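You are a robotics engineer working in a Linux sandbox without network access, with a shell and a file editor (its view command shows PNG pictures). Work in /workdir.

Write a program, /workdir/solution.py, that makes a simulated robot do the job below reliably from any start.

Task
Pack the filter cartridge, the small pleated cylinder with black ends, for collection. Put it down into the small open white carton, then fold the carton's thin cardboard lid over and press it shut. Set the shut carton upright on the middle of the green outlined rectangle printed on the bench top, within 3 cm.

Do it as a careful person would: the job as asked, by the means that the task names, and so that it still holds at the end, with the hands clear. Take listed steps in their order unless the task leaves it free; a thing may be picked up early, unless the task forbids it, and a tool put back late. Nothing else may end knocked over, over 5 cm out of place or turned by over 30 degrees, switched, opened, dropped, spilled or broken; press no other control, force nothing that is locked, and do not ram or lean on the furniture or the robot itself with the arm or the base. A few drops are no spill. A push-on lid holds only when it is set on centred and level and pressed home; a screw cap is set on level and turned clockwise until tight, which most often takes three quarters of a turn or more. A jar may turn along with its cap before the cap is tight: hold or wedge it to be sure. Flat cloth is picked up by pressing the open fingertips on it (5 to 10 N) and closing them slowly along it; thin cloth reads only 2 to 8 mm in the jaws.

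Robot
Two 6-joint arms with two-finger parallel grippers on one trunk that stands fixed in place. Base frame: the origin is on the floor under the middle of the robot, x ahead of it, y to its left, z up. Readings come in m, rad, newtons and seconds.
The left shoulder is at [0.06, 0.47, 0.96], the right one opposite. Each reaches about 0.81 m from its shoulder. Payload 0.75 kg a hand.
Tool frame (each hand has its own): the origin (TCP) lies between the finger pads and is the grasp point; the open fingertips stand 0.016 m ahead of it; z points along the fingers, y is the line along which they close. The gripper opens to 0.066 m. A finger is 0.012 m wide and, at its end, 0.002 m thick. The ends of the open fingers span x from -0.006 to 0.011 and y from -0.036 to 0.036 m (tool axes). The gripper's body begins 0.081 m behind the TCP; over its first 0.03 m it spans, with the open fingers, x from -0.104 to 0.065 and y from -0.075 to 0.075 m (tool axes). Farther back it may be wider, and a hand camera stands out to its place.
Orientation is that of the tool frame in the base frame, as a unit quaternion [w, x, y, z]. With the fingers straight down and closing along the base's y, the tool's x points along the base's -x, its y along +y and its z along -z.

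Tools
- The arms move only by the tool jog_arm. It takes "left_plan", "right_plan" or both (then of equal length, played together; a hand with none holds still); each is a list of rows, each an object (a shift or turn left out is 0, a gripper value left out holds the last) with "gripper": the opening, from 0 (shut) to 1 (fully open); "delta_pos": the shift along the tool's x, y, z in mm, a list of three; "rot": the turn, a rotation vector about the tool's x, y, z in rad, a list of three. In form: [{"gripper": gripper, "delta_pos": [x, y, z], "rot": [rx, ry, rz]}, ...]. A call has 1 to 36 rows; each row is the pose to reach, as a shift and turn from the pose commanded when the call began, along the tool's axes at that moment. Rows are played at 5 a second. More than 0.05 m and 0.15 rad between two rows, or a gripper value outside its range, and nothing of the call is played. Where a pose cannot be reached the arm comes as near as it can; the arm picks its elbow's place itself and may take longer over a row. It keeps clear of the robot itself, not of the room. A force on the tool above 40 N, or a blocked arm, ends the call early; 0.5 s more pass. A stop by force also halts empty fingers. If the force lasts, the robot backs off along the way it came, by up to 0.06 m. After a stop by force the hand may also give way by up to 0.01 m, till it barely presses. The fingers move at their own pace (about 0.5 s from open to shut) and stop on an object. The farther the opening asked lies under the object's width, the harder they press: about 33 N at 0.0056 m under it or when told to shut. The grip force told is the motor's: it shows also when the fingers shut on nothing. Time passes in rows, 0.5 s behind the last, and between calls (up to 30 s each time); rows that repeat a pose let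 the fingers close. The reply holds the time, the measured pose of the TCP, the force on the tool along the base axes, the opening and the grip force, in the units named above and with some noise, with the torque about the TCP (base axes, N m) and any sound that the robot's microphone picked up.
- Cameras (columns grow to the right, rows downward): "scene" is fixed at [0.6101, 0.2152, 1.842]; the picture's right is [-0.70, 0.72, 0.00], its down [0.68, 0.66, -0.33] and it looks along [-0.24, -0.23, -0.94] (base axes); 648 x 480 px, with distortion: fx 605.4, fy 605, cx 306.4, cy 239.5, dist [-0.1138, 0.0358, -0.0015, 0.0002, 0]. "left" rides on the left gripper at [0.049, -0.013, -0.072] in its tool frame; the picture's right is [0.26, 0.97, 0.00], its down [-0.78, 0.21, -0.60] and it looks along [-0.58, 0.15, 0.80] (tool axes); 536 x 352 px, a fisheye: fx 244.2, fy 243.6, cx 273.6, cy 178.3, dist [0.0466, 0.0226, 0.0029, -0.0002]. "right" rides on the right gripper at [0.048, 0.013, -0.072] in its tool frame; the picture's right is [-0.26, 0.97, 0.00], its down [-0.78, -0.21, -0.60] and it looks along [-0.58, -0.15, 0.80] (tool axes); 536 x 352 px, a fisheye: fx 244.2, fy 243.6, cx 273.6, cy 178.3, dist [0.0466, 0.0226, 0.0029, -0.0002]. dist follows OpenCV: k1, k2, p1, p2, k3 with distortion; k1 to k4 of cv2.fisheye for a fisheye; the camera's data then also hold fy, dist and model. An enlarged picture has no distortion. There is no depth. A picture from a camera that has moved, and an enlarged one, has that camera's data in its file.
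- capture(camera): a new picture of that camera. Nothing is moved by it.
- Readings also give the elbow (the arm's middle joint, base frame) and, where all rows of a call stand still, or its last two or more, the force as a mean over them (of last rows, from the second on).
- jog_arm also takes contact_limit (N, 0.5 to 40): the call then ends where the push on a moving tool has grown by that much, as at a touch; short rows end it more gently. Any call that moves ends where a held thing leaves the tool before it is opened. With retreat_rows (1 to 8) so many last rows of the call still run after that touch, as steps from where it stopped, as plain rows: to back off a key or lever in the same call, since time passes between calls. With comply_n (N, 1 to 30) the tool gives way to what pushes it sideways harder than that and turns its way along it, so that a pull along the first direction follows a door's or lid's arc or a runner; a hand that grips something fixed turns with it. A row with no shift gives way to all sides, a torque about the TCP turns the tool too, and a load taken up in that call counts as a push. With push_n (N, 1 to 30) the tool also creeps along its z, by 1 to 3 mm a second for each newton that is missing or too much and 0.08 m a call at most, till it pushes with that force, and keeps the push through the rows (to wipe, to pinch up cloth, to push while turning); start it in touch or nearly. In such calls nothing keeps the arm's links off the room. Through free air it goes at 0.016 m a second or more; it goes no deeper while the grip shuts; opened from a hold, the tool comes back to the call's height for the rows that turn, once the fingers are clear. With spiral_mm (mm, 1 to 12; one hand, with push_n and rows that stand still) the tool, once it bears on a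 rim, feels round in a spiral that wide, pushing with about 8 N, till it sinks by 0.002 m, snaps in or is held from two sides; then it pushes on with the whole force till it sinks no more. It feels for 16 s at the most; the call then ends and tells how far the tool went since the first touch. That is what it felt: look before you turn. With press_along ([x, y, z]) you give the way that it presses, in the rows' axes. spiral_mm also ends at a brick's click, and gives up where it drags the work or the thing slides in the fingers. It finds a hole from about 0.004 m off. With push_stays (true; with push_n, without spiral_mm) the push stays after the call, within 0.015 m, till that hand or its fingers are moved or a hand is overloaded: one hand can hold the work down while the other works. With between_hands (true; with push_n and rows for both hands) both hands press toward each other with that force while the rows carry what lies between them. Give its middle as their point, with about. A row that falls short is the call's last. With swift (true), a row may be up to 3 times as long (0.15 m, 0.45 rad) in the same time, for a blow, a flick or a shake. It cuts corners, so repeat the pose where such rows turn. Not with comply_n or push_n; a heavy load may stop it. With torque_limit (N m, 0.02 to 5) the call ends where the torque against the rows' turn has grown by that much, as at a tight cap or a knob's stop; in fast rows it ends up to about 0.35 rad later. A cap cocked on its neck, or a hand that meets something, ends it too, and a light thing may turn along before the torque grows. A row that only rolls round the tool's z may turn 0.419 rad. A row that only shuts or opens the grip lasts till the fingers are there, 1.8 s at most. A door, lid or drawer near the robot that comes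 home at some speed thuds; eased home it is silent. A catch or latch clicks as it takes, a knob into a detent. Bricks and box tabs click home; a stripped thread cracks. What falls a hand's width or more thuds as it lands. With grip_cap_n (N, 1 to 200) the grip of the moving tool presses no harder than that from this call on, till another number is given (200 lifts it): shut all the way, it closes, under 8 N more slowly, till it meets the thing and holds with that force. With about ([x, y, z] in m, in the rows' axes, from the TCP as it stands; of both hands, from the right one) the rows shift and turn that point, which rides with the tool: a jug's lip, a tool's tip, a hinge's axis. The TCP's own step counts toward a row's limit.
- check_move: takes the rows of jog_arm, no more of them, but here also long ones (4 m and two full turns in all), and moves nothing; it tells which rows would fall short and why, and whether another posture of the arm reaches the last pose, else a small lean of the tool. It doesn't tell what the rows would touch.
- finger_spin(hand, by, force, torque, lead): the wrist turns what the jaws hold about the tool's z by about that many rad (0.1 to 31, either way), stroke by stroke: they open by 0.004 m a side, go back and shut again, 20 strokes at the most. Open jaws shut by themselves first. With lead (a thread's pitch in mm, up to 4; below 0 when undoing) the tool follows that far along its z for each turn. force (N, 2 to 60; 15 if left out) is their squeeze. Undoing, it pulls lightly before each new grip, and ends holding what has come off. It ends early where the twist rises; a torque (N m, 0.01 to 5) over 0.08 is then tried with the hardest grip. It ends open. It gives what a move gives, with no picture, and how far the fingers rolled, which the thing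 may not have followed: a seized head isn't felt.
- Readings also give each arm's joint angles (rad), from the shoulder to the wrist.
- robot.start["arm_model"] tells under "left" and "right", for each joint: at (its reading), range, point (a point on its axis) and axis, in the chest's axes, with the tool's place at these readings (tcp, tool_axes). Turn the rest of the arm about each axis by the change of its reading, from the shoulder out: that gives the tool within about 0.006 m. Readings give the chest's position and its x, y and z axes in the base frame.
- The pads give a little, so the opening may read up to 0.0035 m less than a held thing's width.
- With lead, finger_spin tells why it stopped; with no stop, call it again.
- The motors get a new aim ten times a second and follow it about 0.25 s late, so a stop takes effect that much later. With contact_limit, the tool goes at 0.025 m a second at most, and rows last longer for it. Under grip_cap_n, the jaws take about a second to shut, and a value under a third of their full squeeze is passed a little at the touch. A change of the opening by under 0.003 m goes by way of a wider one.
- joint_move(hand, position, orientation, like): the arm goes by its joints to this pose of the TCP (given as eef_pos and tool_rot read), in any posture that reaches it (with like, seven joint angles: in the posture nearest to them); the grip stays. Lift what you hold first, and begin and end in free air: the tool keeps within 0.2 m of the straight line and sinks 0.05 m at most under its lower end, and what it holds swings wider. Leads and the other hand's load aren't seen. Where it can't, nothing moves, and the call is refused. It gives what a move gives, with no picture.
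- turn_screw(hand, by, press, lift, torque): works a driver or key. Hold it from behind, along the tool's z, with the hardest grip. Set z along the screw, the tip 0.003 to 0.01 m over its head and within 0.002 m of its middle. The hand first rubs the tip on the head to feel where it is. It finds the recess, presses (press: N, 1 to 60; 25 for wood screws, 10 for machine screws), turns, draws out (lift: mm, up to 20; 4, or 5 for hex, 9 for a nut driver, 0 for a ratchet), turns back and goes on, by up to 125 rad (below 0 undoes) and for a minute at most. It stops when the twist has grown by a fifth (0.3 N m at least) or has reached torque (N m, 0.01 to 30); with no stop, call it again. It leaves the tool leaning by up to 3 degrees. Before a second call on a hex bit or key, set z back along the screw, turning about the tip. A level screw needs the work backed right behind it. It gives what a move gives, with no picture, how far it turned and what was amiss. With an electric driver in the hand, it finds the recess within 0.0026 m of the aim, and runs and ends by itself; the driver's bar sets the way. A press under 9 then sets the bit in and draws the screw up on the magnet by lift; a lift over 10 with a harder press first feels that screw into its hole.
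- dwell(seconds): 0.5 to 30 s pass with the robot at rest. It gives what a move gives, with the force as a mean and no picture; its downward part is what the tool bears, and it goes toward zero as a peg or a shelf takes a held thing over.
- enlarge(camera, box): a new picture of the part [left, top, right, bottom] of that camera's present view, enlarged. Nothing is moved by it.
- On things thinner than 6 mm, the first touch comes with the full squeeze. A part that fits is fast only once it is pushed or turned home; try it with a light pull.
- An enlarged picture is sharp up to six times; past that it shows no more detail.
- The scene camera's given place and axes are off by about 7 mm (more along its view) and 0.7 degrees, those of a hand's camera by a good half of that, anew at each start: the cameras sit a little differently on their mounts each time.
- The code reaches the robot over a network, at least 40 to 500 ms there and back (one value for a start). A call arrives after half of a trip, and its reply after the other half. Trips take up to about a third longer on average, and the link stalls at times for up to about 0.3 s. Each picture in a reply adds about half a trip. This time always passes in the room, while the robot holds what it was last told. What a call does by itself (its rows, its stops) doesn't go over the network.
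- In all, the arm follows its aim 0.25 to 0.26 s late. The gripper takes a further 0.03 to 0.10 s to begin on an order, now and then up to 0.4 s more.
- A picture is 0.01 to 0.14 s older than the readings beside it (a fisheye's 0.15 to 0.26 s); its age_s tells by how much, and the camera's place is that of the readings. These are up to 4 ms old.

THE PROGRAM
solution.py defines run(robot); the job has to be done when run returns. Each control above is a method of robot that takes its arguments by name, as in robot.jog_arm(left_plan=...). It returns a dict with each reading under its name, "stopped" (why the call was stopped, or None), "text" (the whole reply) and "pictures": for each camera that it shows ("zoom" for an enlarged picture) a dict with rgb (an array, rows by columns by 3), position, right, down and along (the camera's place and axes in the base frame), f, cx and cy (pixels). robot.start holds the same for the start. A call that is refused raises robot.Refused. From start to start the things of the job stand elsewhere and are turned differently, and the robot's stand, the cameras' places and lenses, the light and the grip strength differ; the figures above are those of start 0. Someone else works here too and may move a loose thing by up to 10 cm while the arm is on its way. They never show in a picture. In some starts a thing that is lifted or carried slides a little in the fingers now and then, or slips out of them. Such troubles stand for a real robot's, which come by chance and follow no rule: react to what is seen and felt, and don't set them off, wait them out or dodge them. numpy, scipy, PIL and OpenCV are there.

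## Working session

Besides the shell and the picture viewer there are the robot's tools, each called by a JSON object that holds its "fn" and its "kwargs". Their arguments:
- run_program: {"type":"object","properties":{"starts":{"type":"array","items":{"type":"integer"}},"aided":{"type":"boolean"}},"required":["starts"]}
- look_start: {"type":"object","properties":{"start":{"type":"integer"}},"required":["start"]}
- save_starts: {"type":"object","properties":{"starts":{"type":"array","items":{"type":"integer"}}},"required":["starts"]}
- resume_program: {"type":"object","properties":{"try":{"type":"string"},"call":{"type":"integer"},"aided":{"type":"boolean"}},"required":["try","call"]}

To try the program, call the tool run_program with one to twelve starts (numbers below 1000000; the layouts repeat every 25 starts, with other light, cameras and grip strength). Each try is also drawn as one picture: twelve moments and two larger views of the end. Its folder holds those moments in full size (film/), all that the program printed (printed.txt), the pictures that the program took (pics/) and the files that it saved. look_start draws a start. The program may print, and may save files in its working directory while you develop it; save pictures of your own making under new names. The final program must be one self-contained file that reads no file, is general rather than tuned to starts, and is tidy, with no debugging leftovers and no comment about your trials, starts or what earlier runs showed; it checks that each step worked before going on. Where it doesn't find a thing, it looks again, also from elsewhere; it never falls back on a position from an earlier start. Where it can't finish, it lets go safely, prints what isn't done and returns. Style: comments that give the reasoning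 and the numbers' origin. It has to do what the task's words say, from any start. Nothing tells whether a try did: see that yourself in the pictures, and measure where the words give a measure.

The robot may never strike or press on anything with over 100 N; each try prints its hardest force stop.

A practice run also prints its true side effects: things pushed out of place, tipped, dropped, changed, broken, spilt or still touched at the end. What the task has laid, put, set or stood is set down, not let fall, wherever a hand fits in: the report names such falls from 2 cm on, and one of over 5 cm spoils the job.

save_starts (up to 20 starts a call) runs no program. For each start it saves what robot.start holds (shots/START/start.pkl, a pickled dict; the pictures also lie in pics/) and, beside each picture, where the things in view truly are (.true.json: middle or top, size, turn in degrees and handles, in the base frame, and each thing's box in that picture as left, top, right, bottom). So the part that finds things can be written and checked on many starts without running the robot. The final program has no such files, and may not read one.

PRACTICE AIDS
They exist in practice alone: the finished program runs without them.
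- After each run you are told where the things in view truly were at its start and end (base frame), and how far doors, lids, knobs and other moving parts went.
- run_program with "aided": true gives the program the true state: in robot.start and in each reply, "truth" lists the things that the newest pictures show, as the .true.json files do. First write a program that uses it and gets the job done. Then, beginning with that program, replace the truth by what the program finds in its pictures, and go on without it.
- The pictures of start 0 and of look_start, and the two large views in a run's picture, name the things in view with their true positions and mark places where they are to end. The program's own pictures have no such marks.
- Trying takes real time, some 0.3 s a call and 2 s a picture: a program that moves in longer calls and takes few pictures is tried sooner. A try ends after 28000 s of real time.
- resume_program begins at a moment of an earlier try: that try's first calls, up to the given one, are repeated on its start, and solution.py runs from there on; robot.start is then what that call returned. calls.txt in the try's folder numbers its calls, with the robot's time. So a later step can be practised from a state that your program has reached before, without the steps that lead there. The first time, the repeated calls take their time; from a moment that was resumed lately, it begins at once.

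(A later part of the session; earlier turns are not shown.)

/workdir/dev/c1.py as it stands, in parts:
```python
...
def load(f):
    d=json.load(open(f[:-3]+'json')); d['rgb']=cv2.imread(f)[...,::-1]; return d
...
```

```bash
cd /workdir/dev && cat p6_task.py p9_debug.py build.sh ev.sh lg.sh
```

```text
# --------------------------------------------------------------------- the job
ROUNDS = 24                     # a plain run takes four or five


class Job:
    def __init__(self, robot):
        self.robot = robot
        self.arms = {hand: Arm(robot, hand) for hand in HANDS}
        self.mark = self.bench = self.carton = self.cartridge = None
        self.expected = {"carton": None, "cartridge": None}     # where to look first
        self.packed = self.shut = self.delivered = False
        self.tried, self.unsuited = [], []      # holds used and carton poses given up so far
        self.bold = False                       # set when there was no plan of the gentlest kind

    # ---- looking
    def views(self, scene):
        """The scene camera's view and then, for what that does not show, the hands' from above."""
        yield scene
        places = [("left", (0.38, 0.3)), ("left", (0.42, 0.08)), ("right", (0.42, -0.08)), ("right", (0.42, -0.28))]
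        if self.carton is not None:
            behind = self.carton.pose[:2, 3] + 0.05 * unit(self.carton.pose[:2, 3] - scene.whole.eye[:2])
            places.insert(0, ("left" if behind[1] > 0 else "right", behind))
        for hand, place in places:
            arm = self.arms[hand]
            axes = tool_axes(bearing(place - SHOULDER[hand][:2]), rad(15))
            arm.come_to(drawn_in(hand, pose(axes, [*place, BENCH_Z] - 0.19 * axes[:, 2])))
            if self.carton is not None and np.linalg.norm(self.carton.pose[:2, 3] - place) < 0.1:
                with suppress(Retry):
                    arm.aim_at(self.carton, 0.03)
            yield arm.view()
            arm.park()

    def survey(self):
        """With the hands out of the way, find everything afresh."""
        for arm in self.arms.values():
            arm.park()
        scene = View(self.robot, "scene")
        self.carton = self.cartridge = None
        for view in self.views(scene):
            if self.mark is None:
                self.mark = best_of([find_mark(view.whole)], 1.0, 0.4)
            if self.carton is None:
                self.note_carton(find_carton(view, self.expected["carton"]))
            if self.carton is not None and self.cartridge is None:
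                self.note_cartridge(view)
            if self.mark is not None and self.cartridge is not None:
                break
        else:
            raise Retry("the rectangle, the carton or the cartridge is not to be seen")
        for arm in self.arms.values():
            arm.park()
        self.bench = Bench(scene.whole, self.mark, [self.carton, self.cartridge])
        self.expected = {"carton": self.carton.pose, "cartridge": self.cartridge.pose}
        self.delivered = self.shut and self.off_centre() < 0.02

    def note_carton(self, carton):
        before = self.expected["carton"]
        if carton is not None and carton.lid <= 30 and before is not None:
            # From above, a nearly shut carton looks the same either way round.
            flip = np.pi * (carton.pose[:3, 0] @ before[:3, 0] < 0)
            carton = Carton(carton.pose @ pose(rot_z(flip), 0), 0 if self.shut else carton.lid)
        self.shut = self.shut and (carton is None or carton.lid == 0)
        self.carton = carton

    def note_cartridge(self, view):
        carton = self.carton
        if self.packed and carton.lid < 75:         # the lid hides what was seen to be in there
            self.cartridge = Cartridge(standing_at(carton.pose[:2, 3], BENCH_Z + FLOOR))
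            return
        places = [lambda: find_cartridge(view, carton, self.expected["cartridge"]), lambda: find_inside(view, carton)]
        for find in places[::-1] if self.packed else places:
            self.cartridge = find()
            if self.cartridge is not None:
                self.packed = carton.contains(self.cartridge.pose[:3, 3])
                return

    def off_centre(self):
        return np.linalg.norm(self.carton.pose[:2, 3] - self.mark[:2, 3])

    # ---- handling
    def usable(self, holds, own, others):
        """A hold that comes up again has failed before, so it costs more each time."""
        holds = usable(holds, self.bench, own, others)
        for hold in holds:
            hold.cost += 0.7 * sum(map(hold.resembles, self.tried))
        return holds

    def plan(self, thing, holds, goals, costs, other, into=False):
        """Things travel just off the bench, where a slip does no harm, unless there is no such way."""
        low = LOW if thing is self.carton or thing.standing else 2 * LOW
        return plan_carry(self.bench, thing, holds, goals, costs, other, HIGH if self.bold else low, into)

    def take(self, hold, thing):
        """Aim, go in and grip.  Gives the arm and its pose in the thing's frame."""
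        arm = self.arms[hold.hand]
        self.tried.append(hold)
        arm.come_to(hold.look)
        arm.aim_at(thing, 0.03)
        if hold.opening < MAX_OPENING:
            arm.grip(hold.opening)
        # Half of the play that the fingers have on each side of the thing.
        tolerance = min((hold.opening - hold.width) / 4, 0.004)
        for _ in range(3):
            arm.go(hold.near)
            arm.settle(tolerance)
            arm.aim_at(thing, 0.01)
            error = apply(inverse(hold.near), arm.pose[:3, 3])
            if abs(error[1]) < tolerance and np.linalg.norm(error) < 0.006:
                break
        arm.hold = hold
        arm.go(hold.pose, step=0.006)
        if gap(arm.pose, hold.pose)[0] > 0.011:
            raise Retry(f"the fingers met something on the way to the {thing.name}")
        arm.grip(0, 15 if hold.width == 2 * BOX_Y else 25)      # gently on the hollow carton
        if not arm.holding():
            raise Retry(f"the fingers did not close on the {thing.name}")
        arm.trail = [arm.aim]
        return arm, inverse(thing.pose) @ arm.pose

    def set_down(self, arm, grip, route, goal):
        """Carry along the route and lower a little past the bench, which the soft arm gives."""
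        arm.go(*route @ grip)
        arm.settle(0.004)
        arm.go(shifted(goal @ grip, -0.004 * UP), step=0.005)
        arm.trail = []

    def move(self, thing, plan):
        """Carry out a plan, if there is one."""
        if plan is None:
            return False
        hold, route, goal = plan
        print(f"Moving the {thing.name} with the {hold.hand} hand.")
        arm, grip = self.take(hold, thing)
        self.expected[thing.name] = goal
        self.set_down(arm, grip, route, goal)
        return True

    # ---- step 1: bring carton and cartridge within easy reach
    def carton_places(self):
        """Poses for the carton: clear of the bench's things, of the rectangle's middle and of where it is."""
        spots = self.bench.spots(0.078)
        spots = spots[np.linalg.norm(spots - self.mark[:3, 3], axis=1) > 0.08]
        poses = np.array([carton_at(spot, yaw) for spot in spots for yaw in YAWS])
        avoided = [self.carton.pose] + ([] if self.bold else self.unsuited)
        return poses[np.min([self.remoteness(poses, T) for T in avoided], axis=0) > 0.5]

    @staticmethod
    def remoteness(poses, T):
        """Distance and turn in one figure: 1 for each 0.1 m and for each radian."""
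        turn = np.arccos(np.clip(poses[:, :3, 0] @ T[:3, 0], -1, 1))
        return np.linalg.norm(poses[:, :3, 3] - T[:3, 3], axis=1) / 0.1 + turn

    def move_carton(self, poses, costs, stages=None):
        """To the cheapest pose in reach; failing that, to one of the stages on the way there."""
        carton, loose = self.carton, None if self.packed else self.cartridge
        if not np.isfinite(costs).any():
            return False
        own = np.vstack([carton.points, self.cartridge.points]) if self.packed else carton.points
        holds = self.usable([hold for hand in HANDS for hold in carton_holds(hand, carton)], own,
                            NO_POINTS if loose is None else loose.points)
        choices = [(poses, costs + 0.08 * self.remoteness(poses, carton.pose))]
        if stages is not None:
            best = poses[costs.argmin()]
            left_over = self.remoteness(stages, best)
            nearer = left_over < self.remoteness(carton.pose[None], best) - 0.4
            choices.append((stages, np.where(nearer, left_over, np.inf)))
        for goals, costs in choices:
            if loose is not None:
                costs = np.where(np.linalg.norm(goals[:, :2, 3] - loose.pose[:2, 3], axis=1) > 0.1, costs, np.inf)
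            fair = np.isfinite(costs)
            if self.move(carton, self.plan(carton, holds, goals[fair], costs[fair], loose)):
                self.unsuited.append(carton.pose)
                return True
        return False

    def cartridge_holds(self, others):
        holds = [hold for hand in HANDS for hold in cartridge_holds(hand, self.cartridge)]
        return self.usable(holds, NO_POINTS, others)

    def cartridge_places(self, apart):
        """Spots for the cartridge this far from the carton, the cheaper the handier for the left arm."""
        spots = self.bench.spots(0.06)
        spots = spots[np.linalg.norm(spots - self.carton.pose[:3, 3], axis=1) > apart]
        return spots, (8 * np.abs(np.linalg.norm(spots - SHOULDER["left"], axis=1) - 0.4)
                       + 2 * np.linalg.norm(spots - self.cartridge.pose[:3, 3], axis=1))

    def move_cartridge(self):
        """Stand it on a handier spot; if it lies awkwardly, first turn it where it lies."""
        cartridge, holds = self.cartridge, self.cartridge_holds(self.carton.points)
        spots, costs = self.cartridge_places(0.15)
        if cartridge.standing:
            costs = np.where(np.linalg.norm(spots - cartridge.pose[:3, 3], axis=1) > 0.06, costs, np.inf)
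        plan = self.plan(cartridge, holds, standing_on(spots), np.repeat(costs, len(YAWS)), self.carton)
        if plan is None and not cartridge.standing:
            goals = np.array([lying_at(spot, bearing(SHOULDER["left"] - spot) + turn)
                              for spot in spots for turn in rad([-60, 60])])
            plan = self.plan(cartridge, holds, goals, np.repeat(costs, 2), self.carton)
        return self.move(cartridge, plan)

    # ---- step 2: pack
    def pack(self):
        """Put the cartridge in, or make the one move that this needs first."""
        bench, carton, cartridge = self.bench, self.carton, self.cartridge
        if not cartridge.standing and self.move_cartridge():
            return True
        plan, poses = None, self.carton_places()
        packing, folding = np.full(len(poses), np.inf), fold_costs(bench, poses, carton.lid)
        if cartridge.standing:
            goals = np.array([carton.pose @ pose(rot_z(yaw), (FLOOR + CART_HALF) * UP) for yaw in YAWS])
            plan = self.plan(cartridge, self.cartridge_holds(carton.points), goals, 0, carton, into=True)
            if plan is not None and self.plan_fold() is not None:
                return self.insert(*plan)
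            packing = pack_costs(poses, carton.lid, cartridge, self.cartridge_holds(NO_POINTS))
        # The carton is best moved while empty, to where it can be both filled and shut.
        if self.move_carton(poses, packing + folding):
            return True
        if plan is not None:
            return self.insert(*plan)
        return (self.move_carton(poses, packing + np.minimum(folding, 3), poses)
                or self.move_cartridge() or self.move_carton(poses, folding, poses))

    def insert(self, hold, route, goal):
        print(f"Putting the cartridge in with the {hold.hand} hand.")
        arm, grip = self.take(hold, self.cartridge)
        hold.opening, hold.up = RELEASE, 0.06
        arm.go(*route @ grip)
        for span in (0.024, 0.01):
            arm.settle()
            view = arm.view()
            held = self.in_hand(arm, view, grip)
            view.in_front.append(Cartridge(arm.pose @ held).points)
            try:
                arm.aim_at(self.carton, span, view)
            except Retry:
                self.set_aside(arm, grip)
                raise
            # Centre the cartridge as it now sits in the fingers, and find how low it hangs.
            end = goal @ grip
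            sits = Cartridge(end @ held)
            end = shifted(end, [*(goal - sits.pose)[:2, 3], BENCH_Z + FLOOR - sits.points[:, 2].min()])
            arm.go(shifted(end, (BOX_H - FLOOR + 0.012) * UP), step=0.008)
        arm.go(shifted(end, -0.002 * UP), step=0.006)
        if arm.pose[2, 3] > end[2, 3] + 0.012:
            raise Retry("the cartridge did not go down into the carton")
        arm.trail, self.packed = [], True
        return True

    def set_aside(self, arm, grip):
        """The carton may now be 0.1 m off in any direction: stand the cartridge beyond that."""
        goals = standing_on(self.cartridge_places(0.2)[0])
        tools = goals @ grip
        costs = strain(arm.hand, tools) + 0.1 * np.abs(joints_for(arm.hand, tools) - arm.aim).sum(axis=1)
        for i in np.argsort(costs)[:np.isfinite(costs).sum()]:
            if hand_room(self.bench, NO_POINTS, tools[[i]], MAX_OPENING) > MARGIN:
                above = shifted(goals[i], 2 * LOW * UP)
                arm.rise()
                arm.come_to(above @ grip)
                self.expected["cartridge"] = goals[i]
                self.set_down(arm, grip, above[None], goals[i])
                return

    @staticmethod
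    def in_hand(arm, view, grip):
        """The cartridge's pose in the tool frame: it may have slid since it was gripped."""
        guess = Cartridge(arm.pose @ inverse(grip))
        picture = view.close_up(guess.points, 0.015)
        swings = [angle * arm.pose[:3, 1] for angle in rad([-24, -12, 0, 12, 24])]
        guesses = search(picture, cartridge_outline, guess.pose, (0.009, 0.009, 0.012), swings, step=0.0015)
        score, found = best_fit(picture, cartridge_outline, guesses, 0.005, rad(8), guess.pose)
        return inverse(arm.pose) @ (found if score > 0.35 else guess.pose)

    # ---- step 3: shut
    def plan_fold(self):
        """The right hand's clamp and the left hand's path, if the carton's place suits both."""
        for clamp in self.usable(clamps("right", self.carton.pose)[:1], self.carton.points, NO_POINTS):
            cost, path = plan_fold(self.bench, self.carton, clamp)
            if cost < (9 if self.bold else 1.6) and self.off_centre() > 0.05:
                return clamp, path
        return None

    def close(self):
        """Shut the lid, or first move the carton to where that can be done."""
        plan = self.plan_fold()
        if plan is None:
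            poses = self.carton_places()
            return self.move_carton(poses, fold_costs(self.bench, poses, self.carton.lid), poses)
        print("Folding the lid over.")
        (hold, path), left = plan, self.arms["left"]
        right, grip = self.take(hold, self.carton)
        left.come_to(drawn_in("left", path[0]))
        left.aim_at(self.carton, 0.024)
        left.grip(0)
        left.go(path[1])
        left.settle()
        left.clicked = False
        left.go(*path[2:], step=0.008)
        # The arm gives about 2 mm for each newton, so these depths press with some 6 and 14 N.
        for depth in (0.012, 0.028):
            left.go(shifted(path[-1], -depth * UP), step=0.004)
            left.go(shifted(path[-1], 0.035 * UP), step=0.01)
            flat = self.lid_seen_by(right) == 0
            if flat and left.clicked:
                break
        if not flat:
            raise Retry("the lid is not down")
        self.shut, self.carton = True, Carton(self.carton.pose, 0)
        left.park()
        plan = self.plan(self.carton, [hold], self.on_mark(), 0, None)
        if plan is not None:
            print("Setting the carton on the rectangle.")
            self.expected["carton"] = plan[2]
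            self.set_down(right, grip, *plan[1:])
        return True

    def lid_seen_by(self, arm):
        """The clamping hand's camera faces the carton's end, where even a small gap shows."""
        picture = arm.view().close_up(self.carton.points, 0.01)
        body = carton_outline(None)
        guesses = search(picture, body, self.carton.pose, (0.006,) * 3, [0 * UP], count=3, step=0.001)
        leeway = (0.003, rad(2))
        return fit_lid(picture, [best_fit(picture, body, guesses, *leeway)[1]], LID_ANGLES, leeway)[1].lid

    # ---- step 4: deliver
    def on_mark(self):
        return np.array([carton_at(self.mark[:2, 3], yaw) for yaw in YAWS])

    def deliver(self):
        return self.move_carton(self.on_mark(), np.zeros(len(YAWS)), self.carton_places())

    def still_to_do(self):
        steps = (("the cartridge is not in the carton", self.packed), ("the lid is not shut", self.shut),
                 ("the carton is not on the middle of the rectangle", self.delivered))
        return [words for words, done in steps if not done]


def run(robot):
    job, stuck = Job(robot), 0
    for _ in range(ROUNDS):
        try:
            job.survey()
            if job.delivered:
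                print(f"Done: the shut carton stands {1000 * job.off_centre():.0f} mm from the rectangle's middle.")
                return
            step = job.deliver if job.shut else job.close if job.packed else job.pack
            stuck = 0 if step() else stuck + 1
            job.bold = stuck > 0
        except Retry as trouble:
            print(f"Looking again: {trouble}.")
        if stuck == 2:
            break
    for arm in job.arms.values():
        with suppress(Retry):
            arm.park()
    print("Not finished: " + "; ".join(job.still_to_do()) + ".")


# ---- development hooks
import pickle, time
DBG = []; TRUTH = {}; CLOCK = [0]
np.set_printoptions(linewidth=200, suppress=True, precision=1)
def _draw(pic, items, label, W=330, H=250):
    im = pic.rgb.astype(np.uint8).copy(); im[pic.blocked > 0] = im[pic.blocked > 0] // 4 * 3 + np.array([0, 0, 50], np.uint8)
    k = min(W / im.shape[1], H / im.shape[0]); im = cv2.resize(im, None, fx=k, fy=k, interpolation=cv2.INTER_AREA)
    for o, T in items:
        for u, v in (place_outline(pic, o, T)[1] + .5) * k - .5:
            if 0 <= u < im.shape[1] - 1 and 0 <= v < im.shape[0] - 1: im[int(round(v)), int(round(u))] = (255, 0, 0)
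    o = np.zeros((H, W, 3), np.uint8); o[:im.shape[0], :im.shape[1]] = im[:H, :W]
    cv2.putText(o, f'{len(DBG)} {label}', (4, 14), 0, 0.45, (255, 0, 255), 1, 16); DBG.append(o)
LAST = {}; LINES = []
def log(*a): LINES.append('%5.1f ' % CLOCK[0] + ' '.join(str(x) for x in a))
_print = print
def print(*a): log('>>', *a); _print(*a)
_best_fit = best_fit
def best_fit(picture, outline, *a):
    r = _best_fit(picture, outline, *a); LAST['fit'] = (picture, outline, *r); return r
REC = []
def rec(kind, p, **k):
    REC.append(dict(kind=kind, n=len(DBG) - 1, png=cv2.imencode('.png', p.rgb.astype(np.uint8))[1], blocked=cv2.imencode('.png', p.blocked)[1], focal=p.focal, centre=p.centre, axes=p.axes, eye=p.eye, **k))
_fit_lid = fit_lid
def fit_lid(picture, *a):
    s, c = _fit_lid(picture, *a); _draw(picture, [(c.outline, c.pose)], 'lid %d %.2f' % (c.lid, s)); log('fit_lid', len(DBG) - 1, c.lid, '%.2f' % s); return s, c
_fit_cartridge = fit_cartridge
def fit_cartridge(picture, m, span, floor):
    s, c = _fit_cartridge(picture, m, span, floor); _draw(picture, [(c.outline, c.pose)], 'cart %.2f' % s)
    log('fit_cart', len(DBG) - 1, 'inside' if floor > BENCH_Z else 'bench', c.standing, '%.2f %.2f' % (s, looks_like_cartridge(picture, c.pose))); return s, c
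def _wrap(cls, name, after, static=False):
    f = getattr(cls, name)
    def g(*a, **k):
        ok = False; r = None
        try: r = f(*a, **k); ok = True; return r
        finally: after(ok, r, *a, **k)
    setattr(cls, name, staticmethod(g) if static else g)
def _aim(ok, r, arm, thing, span, view=None):
    p, o, s, T = LAST['fit']; _draw(p, [(o, T)], f'{arm.hand} {thing.name} %.2f' % s)
    rec('aim', p, hand=arm.hand, name=thing.name, pose=thing.pose, lid=getattr(thing, 'lid', None), span=span, reading=arm.reading, found=T, ok=ok, score=s, after=arm.pose, holding=bool(arm.trail))
    log('aim', len(DBG) - 1, arm.hand, thing.name, ok, '%.2f' % s, 'd', (T - thing.pose)[:3, 3] * 1e3, 'shift', arm.shift * 1e3, 'twist', np.degrees(vector_of(arm.twist)))
_wrap(Arm, 'aim_at', _aim)
_wrap(Arm, 'find_lens', lambda ok, r, arm: log('lens', arm.hand, '%.2f' % LAST['fit'][2], arm.lens[:3, 3] * 1e3))
def _err(tag):
    return lambda ok, r, arm, *a, **k: log(tag, arm.hand, 'at', arm.pose[:3, 3] * 1e3, 'err', (arm.pose - arm.goal)[:3, 3] * 1e3, 'F', LAST.get(arm.hand), 'op %.1f' % (arm.opening * 1e3), 'click' * arm.clicked)
for n in ('go', 'settle', 'grip'): _wrap(Arm, n, _err(n))
def _hand(ok, r, arm, view, grip):
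    p, o, s, T = LAST['fit']; _draw(p, [(o, T)], 'in hand %.2f' % s); D = r @ grip
    rec('hand', p, tool=arm.pose, grip=grip, found=T, score=s)
    log('in_hand', len(DBG) - 1, '%.2f' % s, (r - inverse(grip))[:3, 3] * 1e3, np.degrees(vector_of(D[:3, :3])))
_wrap(Job, 'in_hand', _hand, True)
def _survey(ok, r, job):
    if ok: log('SURVEY carton', job.carton.pose[:2, 3] * 1e3, '%.0f' % np.degrees(bearing(job.carton.pose[:3, 0])), job.carton.lid, 'cart', job.cartridge.pose[:2, 3] * 1e3, job.cartridge.standing, 'packed', job.packed, 'shut', job.shut, 'mark', job.mark[:2, 3] * 1e3, TRUTH or '')
_wrap(Job, 'survey', _survey)
_plan_carry = plan_carry
def plan_carry(bench, thing, holds, goals, *a, **k):
    t = time.time(); r = _plan_carry(bench, thing, holds, goals, *a, **k)
    log('plan', thing.name, len(holds), len(goals), '%.1fs' % (time.time() - t), r and (r[0].hand, 'w%.0f' % (r[0].width * 1e3), 'tilt %.0f' % np.degrees(np.arcsin(-r[0].pose[2, 0])), 'cost %.1f' % r[0].cost, 'to', r[2][:2, 3] * 1e3, '%.0f' % np.degrees(bearing(r[2][:3, 1]) - np.pi / 2), 'n', len(r[1]), 'h %.0f' % ((r[1][0] - thing.pose)[2, 3] * 1e3)))
    return r
class _Spy:
    def __init__(s, robot): s._r = robot
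    def __getattr__(s, n):
        f = getattr(s._r, n)
        if n in ('start', 'Refused'): return f
        def g(**k):
            r = f(**k); CLOCK[0] = r.get('t', CLOCK[0])
            for h in HANDS:
                if h + '_contact_force' in r: LAST[h] = np.round(r[h + '_contact_force']).astype(int)
            extra = [l for l in r['text'].split('\n') if not l.startswith(('t:', 'left', 'right', 'chest')) and l.strip()]
            if n in ('jog_arm', 'joint_move', 'dwell') and (extra or r['stopped']): log('  !', n, r['stopped'], extra)
            for t in r.get('truth', []):
                if 'top' not in t and ('carton' in t['name'] or 'filter' in t['name']): TRUTH[t['name'][-6:]] = t.get('now', (t['centre'], t.get('yaw'), t.get('tilt')))
            return r
        return g
_run = run
def run(robot):
    try: _run(_Spy(robot))
    finally:
        open('log.txt', 'w').write('\n'.join(LINES) + '\n'); pickle.dump(DBG, open('dbg.pkl', 'wb')); pickle.dump(REC, open('rec.pkl', 'wb'))
#!/bin/bash
cd /workdir/dev; cat p1_base.py p2_vision.py p3_scene.py p4_arm.py p5_plan.py p6_task.py > core.py
if [ "$1" = final ]; then cp core.py ../solution.py; else cat core.py p9_debug.py > ../solution.py; fi
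#!/bin/bash
# compact event view of runs
for d in ../runs/$1; do echo "== $(basename $d)"; python3 - $d <<'P'
import sys,re
out=[]
for l in open(sys.argv[1]+'/log.txt'):
    w=l.replace('[',' ').replace(']',' ').split()
    if len(w)<2: continue
    if w[1]=='aim': out.append(f"{w[2]}{w[3][0]}{'K' if w[4]=='cartridge' else 'C'}{'' if w[5]=='True' else '!!'} {w[6][1:]} d"+','.join('%.0f'%float(x) for x in w[8:11]))
    elif w[1]=='in_hand': out.append(f"{w[2]}H {w[3][1:]} "+','.join('%.0f'%float(x) for x in w[4:10]))
    elif w[1]=='!': out.append('click' if 'click' in l and 'None' in l else l.strip()[:200])
    elif w[1]=='lens': out.append('lens'+w[3][1:])
    elif w[1]=='fit_lid': out.append(f"{w[2]}L{w[3]} {w[4][1:]}")
    elif w[1]=='fit_cart': out.append(f"{w[2]}{w[3][0]}{'' if w[4]=='True' else 'ly'} {w[5][1:]}")
    elif w[1]=='>>': out.append('\n '+w[0]+' '+(' '.join(w[2:]) if w[2] in('Looking','Not') else ' '.join(w[2:5]))+':')
print(' | '.join(out).replace(': |',':').replace('| \n','\n'))
P
done
#!/bin/bash
# short log view: lg.sh run [full]
f=../runs/$1/log.txt
if [ "$2" = full ]; then cut -c1-210 $f; else grep -v -E ' (go|settle|grip|lens) ' $f | sed -e 's/array//g' -e "s/'//g" -e 's/  */ /g' | cut -c1-200; fi
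```

```bash
cd /workdir/dev && ./lg.sh 014_start13 full | sed -n 1,200p | grep -v -E ' (settle|lens) ' | sed -e 's/array//g' -e "s/'//g" -e 's/  */ /g' | cut -c1-170; ls ../runs/014_start13 ../runs/014_start13/film; cat f1.py dm2.py
```

```text
 3.8 fit_lid 0 130 0.64
 3.8 fit_cart 1 bench True 0.71 1.00
 3.8 SURVEY carton [397.8 59.4] -22 130 cart [438.7 151.2] True packed False shut False mark [ 448.7 -162. ] 
 3.8 plan cartridge 24 24 0.2s (left, w36, tilt -15, cost 0.5, to, ([397.8, 59.4]), -7, n, 26, h 16)
 3.8 >> Putting the cartridge in with the left hand.
 17.0 aim 2 left cartridge True 0.73 d [ 20.2 4.2 -10.7] shift [-21.1 4.6 8.8] twist [-3.2 -0.3 0. ]
 19.9 go left at [ 439.5 154.4 1008.9] err [-0. 0.3 -1.3] F [ 6 -3 8] op 66.0 
 21.0 aim 3 left cartridge True 0.71 d [-0.9 0.6 1.9] shift [-19.5 4.5 6.9] twist [-3.8 0.4 0. ]
 24.2 go left at [439.4 154.4 968.9] err [-0.1 0.4 -3.4] F [ 19 -12 3] op 66.0 
 26.0 grip left at [439.2 154.4 968.7] err [-0.3 0.4 -3.6] F [ 7 -5 0] op 32.6 
 36.6 go left at [ 399.7 61.7 1046.5] err [ 1.1 -0.8 -2.2] F [-22 21 -13] op 32.6 
 40.2 in_hand 4 0.60 [-2.5 1.6 -0. ] [-2.4 -6.4 -0.6]
 40.2 aim 5 left carton True 0.71 d [ 3.1 -2.1 1.8] shift [-23. 2.6 5.2] twist [-1.8 0.2 0.3]
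 42.0 go left at [ 398.9 59.5 1037.2] err [-0.3 -0.1 -7.1] F [ 18 -18 7] op 32.6 
 45.6 in_hand 6 0.62 [-2.5 1.1 0. ] [-2.4 -6.4 -0.6]
 45.6 aim 7 left carton True 0.59 d [-1.9 1.9 -1.3] shift [-20.6 3.2 6.5] twist [-3.1 0.5 0.2]
 47.4 go left at [ 399.3 60.1 1046.4] err [0.5 0.2 2.1] F [-21 20 -12] op 32.6 
 50.4 go left at [399.1 60.6 971.3] err [ 0.3 0.7 -2. ] F [ 22 -22 7] op 32.6 
 51.7 grip left at [399.1 60.6 971.6] err [ 0.3 0.7 -1.7] F [ 14 -13 2] op 43.5 
 53.9 go left at [ 399.6 59.7 1034.1] err [ 0.8 -0.2 0.8] F [-22 24 -12] op 44.5 
 59.2 grip left at [ 276.1 474.8 1169.1] err [-3.3 1.6 2.6] F [ 9 -1 8] op 65.6 
 59.2 fit_lid 8 130 0.61
 59.2 fit_cart 9 inside True 0.65 0.00
 59.2 SURVEY carton [399.2 59.2] -22 130 cart [397.7 56.4] True packed True shut False mark [ 448.7 -162. ] 
 59.2 plan carton 19 135 0.1s (left, w2, tilt -15, cost 0.2, to, ([440., 80.]), 15, n, 8, h 16)
 59.2 >> Moving the carton with the left hand.
 66.3 aim 10 left carton True 0.71 d [ 1.1 7.3 -4.7] shift [-21.9 -2.4 10.8] twist [-0.6 0. 0.2]
 69.0 grip left at [ 373. 100.3 1099.7] err [ 1.9 -3.7 -0.8] F [-17 17 -12] op 24.5 
 70.8 go left at [ 361.5 80.3 1018.8] err [ 1.4 0.6 -2.7] F [ 4 -2 8] op 24.5 
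 71.9 aim 11 left carton True 0.47 d [-0.2 -3.3 -0.7] shift [-20.2 0.6 12.2] twist [-0.9 1.3 1.4]
 74.3 go left at [361.1 80.2 986.7] err [ 1. 0.5 -2.7] F [ 3 -1 5] op 24.5 
 75.8 grip left at [361. 80.1 985.9] err [ 0.9 0.4 -3.5] F [-3 4 3] op 2.0 
 78.4 go left at [398.1 73.9 999.4] err [ 1.1 0.4 -2.5] F [-16 15 -6] op 2.0 
 80.0 go left at [399.2 72.6 991. ] err [ 2.2 -0.9 9.1] F [ 10 -10 20] op 2.0 
 81.2 grip left at [398.2 74.1 979.5] err [ 1.2 0.6 -2.4] F [ 3 -3 7] op 23.8 
 82.8 go left at [ 397.9 73.4 1008.3] err [ 0.9 -0.1 -5.6] F [ -2 2 -10] op 23.8 
 88.6 grip left at [ 276.2 471.7 1175. ] err [-3.6 1.1 2.8] F [11 -2 11] op 66.0 
 88.6 fit_lid 12 130 0.73
 88.6 fit_cart 13 inside False 0.55 0.00
 88.6 SURVEY carton [451.7 84.9] 16 130 cart [437.2 99.5] False packed True shut False mark [ 448.7 -162. ] 
 88.6 >> Folding the lid over.
 95.5 aim 14 right carton True 0.55 d [24.4 2.3 9.3] shift [-19.5 -8.3 -6.8] twist [1.3 1.6 1.3]
 98.7 go right at [379.7 65.9 969.3] err [-4.2 0.7 -5.2] F [0 4 6] op 66.0 
103.5 aim 15 right carton True 0.57 d [-8.8 6.1 1.4] shift [-10.7 -12.9 -7.3] twist [0.8 2.2 0.2]
104.9 go right at [382.8 65.6 967.9] err [-1.1 0.3 -6.6] F [10 25 -1] op 66.0 
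108.5 aim 16 right carton True 0.66 d [ 0.2 1.2 -0.1] shift [-11.1 -12.9 -7. ] twist [ 0.7 2.4 -0.8]
110.9 go right at [415.1 74.3 971.9] err [-0.4 -0.2 3.4] F [ -9 -23 -1] op 66.0 
112.3 grip right at [416.7 75.8 972.6] err [1.2 1.3 4.1] F [ -8 -18 0] op 58.5 
117.2 aim 17 left carton True 0.50 d [-10. 7.3 -8.9] shift [-24.7 8.8 3.7] twist [-6.4 -1.3 4.2]
120.5 grip left at [ 430.1 244.2 1068.4] err [ 3. -1. 0.6] F [0 1 2] op 0.0 
122.1 go left at [ 429.2 196.1 1032.8] err [ 1.9 1.3 -1.1] F [-17 7 -6] op 0.0 
128.9 ! jog_arm None [heard: click]
128.9 go left at [ 461.8 77.8 1004.3] err [ 0.7 -0.5 -2. ] F [ 8 -3 10] op 0.0 click
130.3 go left at [ 462.3 76.9 1003.2] err [ 1.2 -1.4 8.9] F [18 -6 21] op 0.0 click
132.0 go left at [ 462.1 78.1 1037.6] err [ 1. -0.2 -3.7] F [-25 16 -9] op 0.0 click
133.1 fit_lid 18 0 0.61
138.8 grip left at [ 271.3 479.9 1166.2] err [-4. 1.1 2.5] F [10 -2 9] op 66.0 click
138.8 plan carton 1 24 0.0s (right, w60, tilt 58, cost 0.4, to, ([ 448.7, -162. ]), 0, n, 17, h 16)
138.8 >> Setting the carton on the rectangle.
145.4 go right at [ 412.1 -163.2 992.5] err [-0.5 -2.2 3.9] F [ 7 15 -1] op 58.1 
149.3 go right at [ 412.4 -161.7 970.4] err [-0.2 -0.7 1.8] F [0 4 6] op 58.1 
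150.5 grip right at [ 412.3 -162.3 967.9] err [-0.3 -1.3 -0.7] F [-2 -2 3] op 66.0 
152.1 go right at [ 379.2 -160.7 975.9] err [-0.4 0.7 1.3] F [ 9 12 -4] op 66.0 
156.3 fit_lid 19 0 0.69
156.3 SURVEY carton [ 452.1 -165.8] -3 0 cart [ 452.1 -165.8] True packed True shut True mark [ 448.7 -162. ] 
156.3 >> Done: the shut carton stands 5 mm from the rectangles middle.
../runs/014_start13:
calls.txt
dbg.pkl
film
film.png
log.txt
pics
printed.txt
rec.pkl
solution.py

../runs/014_start13/film:
00_0s.png
01_10s.png
02_34s.png
03_44s.png
04_56s.png
05_71s.png
06_85s.png
07_100s.png
08_112s.png
09_129s.png
10_154s.png
11_157s.png
import json,glob,pickle,sys
exec(open('core.py').read())
np.set_printoptions(linewidth=200,suppress=True,precision=4)
CAM={'left':([0.049,-0.013,-0.072],[0.26,0.97,0.0],[-0.78,0.21,-0.60],[-0.58,0.15,0.80]),'right':([0.048,0.013,-0.072],[-0.26,0.97,0],[-0.78,-0.21,-0.60],[-0.58,-0.15,0.80])}
def start_pic(s,hand):
    d=pickle.load(open(f'../shots/{s}/start.pkl','rb')); a=np.array(d[f'{hand}_joint angles'])[[0,1,3,4,5,6]]*MIRROR[hand]
    R=pose(forward(hand,a)[:3,:3],d[f'{hand}_eef_pos']); return Picture(d['pictures'][hand],inverse(R)),d['pictures'][hand],R
def rel(hand):
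    p,d,R=start_pic(0,hand); return pose(p.axes,p.eye)
REL={h:rel(h) for h in HANDS}
def run_pic(f):
    d=json.load(open(f[:-3]+'json')); d['rgb']=cv2.imread(f)[...,::-1]; hand='left' if 'left' in f else 'right'; p=Picture(d); p.axes,p.eye=REL[hand][:3,:3],REL[hand][:3,3]; return p
def ray(p,uv):
    f=(np.array(uv,float)-p.centre)/p.focal; r=np.linalg.norm(f); a=np.linspace(0,1.5,3000); a=np.interp(r,a*np.polyval([*p.dist[::-1],1],a**2),a)
    return p.axes@np.r_[np.sin(a)*f/r,np.cos(a)]
def fit(p,outline=fingers_outline):
    g=search(p,outline,np.eye(4),(0.013,)*3,[0*UP],count=6,step=0.0012); return best_fit(p,outline,g,0.003,rad(0.3))
def draw(p,outline,T,k=2):
    im=np.clip(255*(p.rgb/255)**0.55,0,255).astype(np.uint8); im=cv2.resize(im,None,fx=k,fy=k,interpolation=cv2.INTER_CUBIC)
    for u,v in (place_outline(p,outline,T)[1]+.5)*k-.5: cv2.circle(im,(int(round(u)),int(round(v))),1,(255,0,0),-1)
    return im
if __name__=='__main__':
    p=run_pic('../runs/012_start0/pics/017_left.png'); s,T=fit(p); print(s,T[:3,3],REL)
    im=draw(p,fingers_outline,T,3); cv2.imwrite('../pics/a.png',im[...,::-1])
import sys,pickle,cv2,numpy as np
ims=[]
for a in sys.argv[1:]:
    r,i=a.split(':'); D=pickle.load(open(f'../runs/{r.replace("_","_start")}/dbg.pkl','rb')); ims+=[D[int(k)] for k in i.split(',')]
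cols=min(5,len(ims))
while len(ims)%cols: ims.append(ims[0]*0)
cv2.imwrite('../pics/a.png',np.vstack([np.hstack(ims[i:i+cols]) for i in range(0,len(ims),cols)])[...,::-1])
```

```bash
cd /workdir/dev && ls ../runs/014_start13/pics | tr '\n' ' '; python - <<'P'
import pickle,cv2,numpy as np
D=pickle.load(open('../runs/014_start13/dbg.pkl','rb'))
ims=[cv2.resize(D[i],None,fx=1.4,fy=1.4) for i in (9,10,11,12,13,14)]
cv2.imwrite('../pics/a.png',np.vstack([np.hstack(ims[:3]),np.hstack(ims[3:])])[...,::-1])
P
```

```text
000_left.json 000_left.png 000_right.json 000_right.png 000_scene.json 000_scene.png 003_scene.json 003_scene.png 004_zoom.json 004_zoom.png 005_zoom.json 005_zoom.png 011_left.json 011_left.png 012_left.json 012_left.png 013_zoom.json 013_zoom.png 017_left.json 017_left.png 018_left.json 018_left.png 019_zoom.json 019_zoom.png 029_left.json 029_left.png 030_zoom.json 030_zoom.png 031_zoom.json 031_zoom.png 037_left.json 037_left.png 038_zoom.json 038_zoom.png 039_zoom.json 039_zoom.png 049_scene.json 049_scene.png 050_zoom.json 050_zoom.png 051_zoom.json 051_zoom.png 056_left.json 056_left.png 057_zoom.json 057_zoom.png 062_left.json 062_left.png 063_zoom.json 063_zoom.png 075_scene.json 075_scene.png 076_zoom.json 076_zoom.png 077_zoom.json 077_zoom.png 082_right.json 082_right.png 083_right.json 083_right.png 084_zoom.json 084_zoom.png 091_right.json 091_right.png 092_zoom.json 092_zoom.png 098_right.json 098_right.png 099_zoom.json 099_zoom.png 106_left.json 106_left.png 107_zoom.json 107_zoom.png 117_right.json 117_right.png 118_zoom.json 118_zoom.png 133_scene.json 133_scene.png 134_zoom.json 134_zoom.png 
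```

View /workdir/pics/a.png

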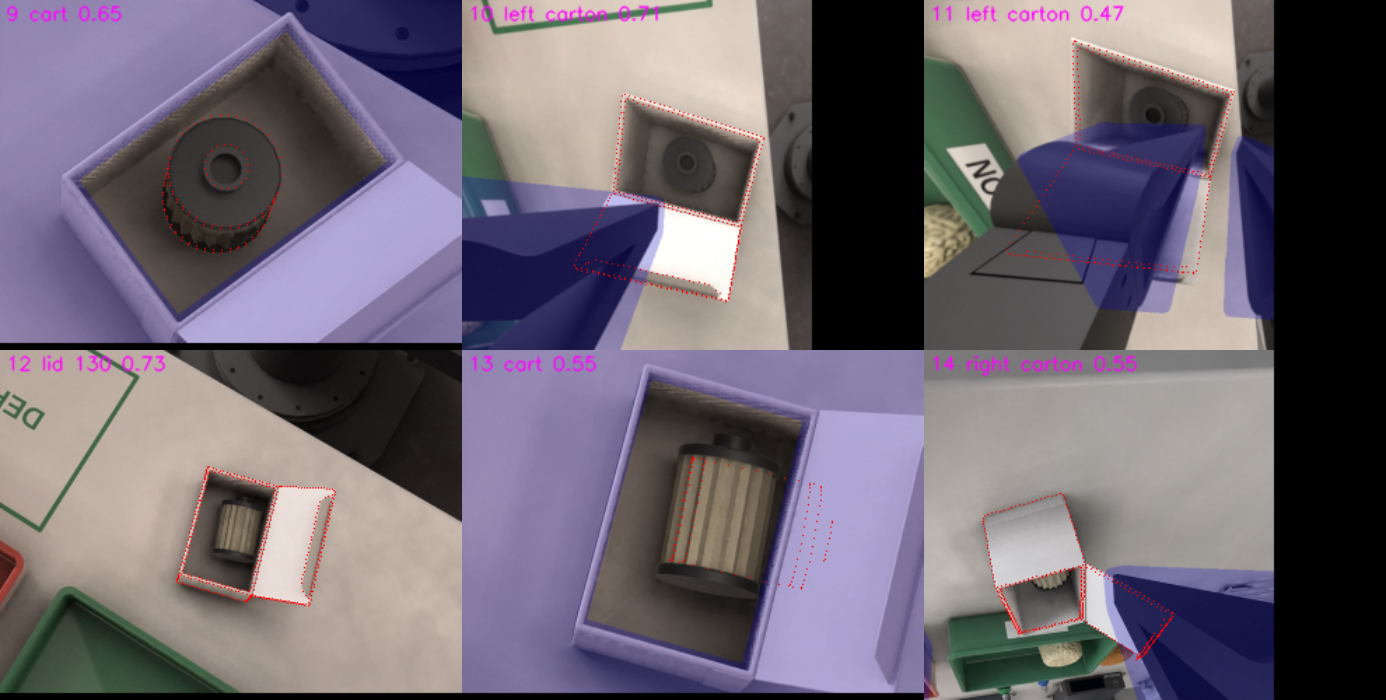

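```bash
cd /workdir/dev && ./lg.sh 014_start9 | grep -v -E 'fit_|aim' | cut -c1-160; cat s1.py
```

```text
 3.0 SURVEY carton [359.8 -54.9] -110 130 cart [390.4 182.1] True packed False shut False mark [ 408.5 -212.6] 
 3.0 plan cartridge 159 24 0.3s None
 3.0 plan carton 60 4 0.0s None
 3.0 plan carton 60 332 0.1s (left, w2, tilt -45, cost 0.2, to, ([420., 320.]), -90, n, 28, h 16)
 3.0 >> Moving the carton with the left hand.
 57.5 SURVEY carton [413.7 324.1] -91 130 cart [390.4 182. ] True packed False shut False mark [ 408.5 -212.6] 
 57.5 plan cartridge 143 24 1.6s (left, w36, tilt 0, cost 0.0, to, ([413.7, 324.1]), 14, n, 15, h 16)
 57.5 plan carton 79 4 0.0s (left, w2, tilt -30, cost 0.2, to, ([400., 60.]), 75, n, 27, h 16)
 57.5 >> Moving the carton with the left hand.
100.8 SURVEY carton [400.9 74.4] 66 135 cart [390.4 182.1] True packed False shut False mark [ 408.5 -212.6] 
100.8 plan cartridge 63 24 1.3s (left, w36, tilt -8, cost 0.5, to, ([400.9, 74.4]), -249, n, 29, h 16)
100.8 plan carton 33 1 0.0s (left, w2, tilt 15, cost 0.2, to, ([400., 60.]), 90, n, 7, h 16)
100.8 >> Moving the carton with the left hand.
116.1 >> Looking again: the left hand does not find the carton where it was.
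122.0 SURVEY carton [364.7 -13.6] 42 130 cart [390.4 182.2] True packed False shut False mark [ 408.5 -212.6] 
122.0 plan cartridge 154 24 0.3s None
122.0 plan carton 43 4 0.0s (right, w2, tilt 45, cost 0.3, to, ([400., 60.]), 75, n, 9, h 16)
122.0 >> Moving the carton with the right hand.
160.9 SURVEY carton [398.4 61.3] 75 130 cart [390.4 182.1] True packed False shut False mark [ 408.5 -212.6] 
160.9 plan cartridge 123 24 1.5s (left, w36, tilt -15, cost 0.6, to, ([398.4, 61.3]), 0, n, 16, h 16)
160.9 >> Putting the cartridge in with the left hand.
187.4 in_hand 22 0.59 [ 0.5 -0.4 -1. ] [0.3 0.6 0.1]
192.6 in_hand 24 0.59 [ 0.6 -0.1 -0.7] [0.4 0.6 0.1]
207.8 SURVEY carton [397.8 60.1] 76 130 cart [397.4 58.6] True packed True shut False mark [ 408.5 -212.6] 
207.8 >> Folding the lid over.
247.3 ! jog_arm None [heard: click]
259.8 >> Looking again: the lid is not down.
276.8 SURVEY carton [398.2 62.8] 76 5 cart [398.2 62.8] True packed True shut False mark [ 408.5 -212.6] 
276.8 >> Folding the lid over.
330.5 plan carton 1 24 0.0s (right, w60, tilt 58, cost 1.2, to, ([ 408.5, -212.6]), 60, n, 19, h 16)
330.5 >> Setting the carton on the rectangle.
347.2 SURVEY carton [ 413.6 -214.6] 60 0 cart [ 413.6 -214.6] True packed True shut True mark [ 408.5 -212.6] 
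347.2 >> Done: the shut carton stands 6 mm from the rectangles middle.
# offline planner simulation
import sys,pickle,json,time,glob
exec(open('core.py').read())
np.set_printoptions(linewidth=200,suppress=True,precision=2)
def tru(s):
    d=json.load(open(f'../shots/{s}/pics/000_scene.true.json')); return {t['name']+('_top' if 'top' in t else ''):t for t in d['things']}
class FakeBench(Bench):
    def __init__(s,mark,things):
        g=bench_grid(CELL); s.to_edge=np.min(g[...,:2]-(mark[:2,3]-[0.082,0.1065]),axis=2); t=np.zeros(g.shape[:2],np.uint8)
        for c,h in things: t|=np.all(np.abs(g[...,:2]-c)<h,axis=2)
        s.to_things=CELL*cv2.distanceTransform(1-t,cv2.DIST_L2,5)
def world(s):
    d=pickle.load(open(f'../shots/{s}/start.pkl','rb')); tr=tru(s); p=Picture(d['pictures']['scene']); M=pose(rot_z(np.pi/2),tr['green pick-up mark_top']['top'])
    # tray front from the red pixels
    g=bench_grid(CELL); top=p.sample(p.rgb,p.project(g)); red=(top[...,0]>1.7*top[...,1])&(top[...,0]>60)&(np.abs(g[...,1]-M[1,3])<0.08); x=np.percentile(g[...,0][red],0.5) if red.sum()>20 else 0.68
    things=[((x+0.1,M[1,3]+0.12),(0.1,0.245)),((x+0.04,M[1,3]+0.43),(0.04,0.04)),((x+0.14,M[1,3]+0.66),(0.14,0.15))]
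    b=tr['small white carton']; c=tr.get('filter cartridge',{'centre':[0.33,0.21]})
    return d,M,FakeBench(M,things),Carton(carton_at(b['centre'],rad(b['yaw'])),130),Cartridge(standing_at(c['centre']))
class Sim(Job):
    def __init__(s,bench,mark,carton,cart):
        s.bench,s.mark,s.carton,s.cartridge=bench,mark,carton,cart; s.packed=s.shut=s.delivered=s.bold=False; s.log=[]; s.tried=[]; s.unsuited=[]
    def d(s,h,route,goal,T): return '%s w%.0f t%.0f c%.1f n%d h%.0f ->(%.2f,%.2f,%.0f)'%(h.hand[0],h.width*1e3,np.degrees(np.arcsin(-h.pose[2,0])),h.cost,len(route),(route[0]-T)[2,3]*1e3,*goal[:2,3],np.degrees(wrap(bearing(goal[:3,1])-np.pi/2)))
    def move(s,thing,plan):
        if plan is None: return False
        s.log.append(thing.name[:5].upper()+' '+s.d(*plan,thing.pose)); goal=shifted(plan[2],[*s.rng.normal(0,0.003,2),0])
        if thing.name=='carton':
            s.carton=Carton(goal@pose(rot_z(s.rng.normal(0,0.03)),0),thing.lid)
            if s.packed: s.cartridge=Cartridge(standing_at(goal[:2,3],BENCH_Z+FLOOR))
            if s.shut and s.off_centre()<0.02: s.delivered=True
        else: s.cartridge=Cartridge(standing_at(goal[:2,3]) if lean(goal)<0.7 else goal)
        return True
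    def insert(s,*plan): s.log.append('IN '+s.d(*plan,s.cartridge.pose)[:-17]); s.packed=True; s.cartridge=Cartridge(plan[2]); return True
    def close(s):
        plan=s.plan_fold()
        if plan is None: return Job.close(s)
        s.shut=True; s.carton=Carton(s.carton.pose,0); p=s.plan(s.carton,[plan[0]],s.on_mark(),0,None); s.log.append('FOLD c%.1f %.1f '%(plan[0].cost,strain('left',plan[1]).max())+('deliver %.0f n%d'%(np.degrees(bearing(p[2][:3,0])),len(p[1])) if p else 'NO-DELIVER')); s.delivered=p is not None; return True
def one(a):
    s,mode=a; d,M,B,C,K=world(s%25); rng=np.random.default_rng(s)
    def ok(xy,r): return B.at(B.to_edge,xy)>r-0.025 and B.at(B.to_things,xy)>r
    for _ in range(999):
        C2,K2=C,K; v=rng.uniform(0.03,0.1)*rot_z(rng.uniform(0,7))[:2,0]
        if mode=='carton': C2=Carton(carton_at(C.pose[:2,3]+v,rng.uniform(0,7)),130)
        if mode=='cart': K2=Cartridge(standing_at(K.pose[:2,3]+v))
        if mode=='lying': K2=Cartridge(lying_at((K.pose[:2,3]+C.pose[:2,3])/2+v,rng.uniform(0,7)))
        if mode=='' or ok(C2.pose[:2,3],0.05) and ok(K2.pose[:2,3],0.025) and box_distance(apply(inverse(C2.pose),K2.points),*C2.body).min()>0.005: break
    J=Sim(B,M,C2,K2); J.rng=rng; t=time.time()
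    if mode=='shut': J.packed=J.shut=True; J.carton=Carton(carton_at(C.pose[:2,3],rng.uniform(0,7)),0); J.cartridge=Cartridge(standing_at(C.pose[:2,3],BENCH_Z+FLOOR))
    if mode=='packed': J.packed=True; J.carton=Carton(carton_at(C.pose[:2,3],rng.uniform(0,7)),130); J.cartridge=Cartridge(standing_at(C.pose[:2,3],BENCH_Z+FLOOR))
    head='%d (%.2f,%.2f,%.0f) k(%.2f,%.2f) '%(s,*J.carton.pose[:2,3],np.degrees(bearing(J.carton.pose[:3,0])),*K2.pose[:2,3])
    for i in range(10):
        if J.delivered: break
        ok=(J.deliver if J.shut else J.close if J.packed else J.pack)()
        if not ok and J.bold: J.log.append('STUCK'); break
        J.bold=not ok
        if J.bold: J.log.append('bold')
    return head+' | '.join(J.log)+' %.0fs'%(time.time()-t),J.delivered,len(J.log)
if __name__=='__main__':
    from multiprocessing import Pool
    cv2.setNumThreads(1)
    R=Pool(2).map(one,[(s,sys.argv[2] if len(sys.argv)>2 else '') for s in eval(sys.argv[1])],1)
    lim=int(sys.argv[3]) if len(sys.argv)>3 else 0
    for o,ok,n in R:
        if not ok or n>lim: print(o)
    print(sum(r[1] for r in R),len(R),np.bincount([r[2] for r in R]))
```

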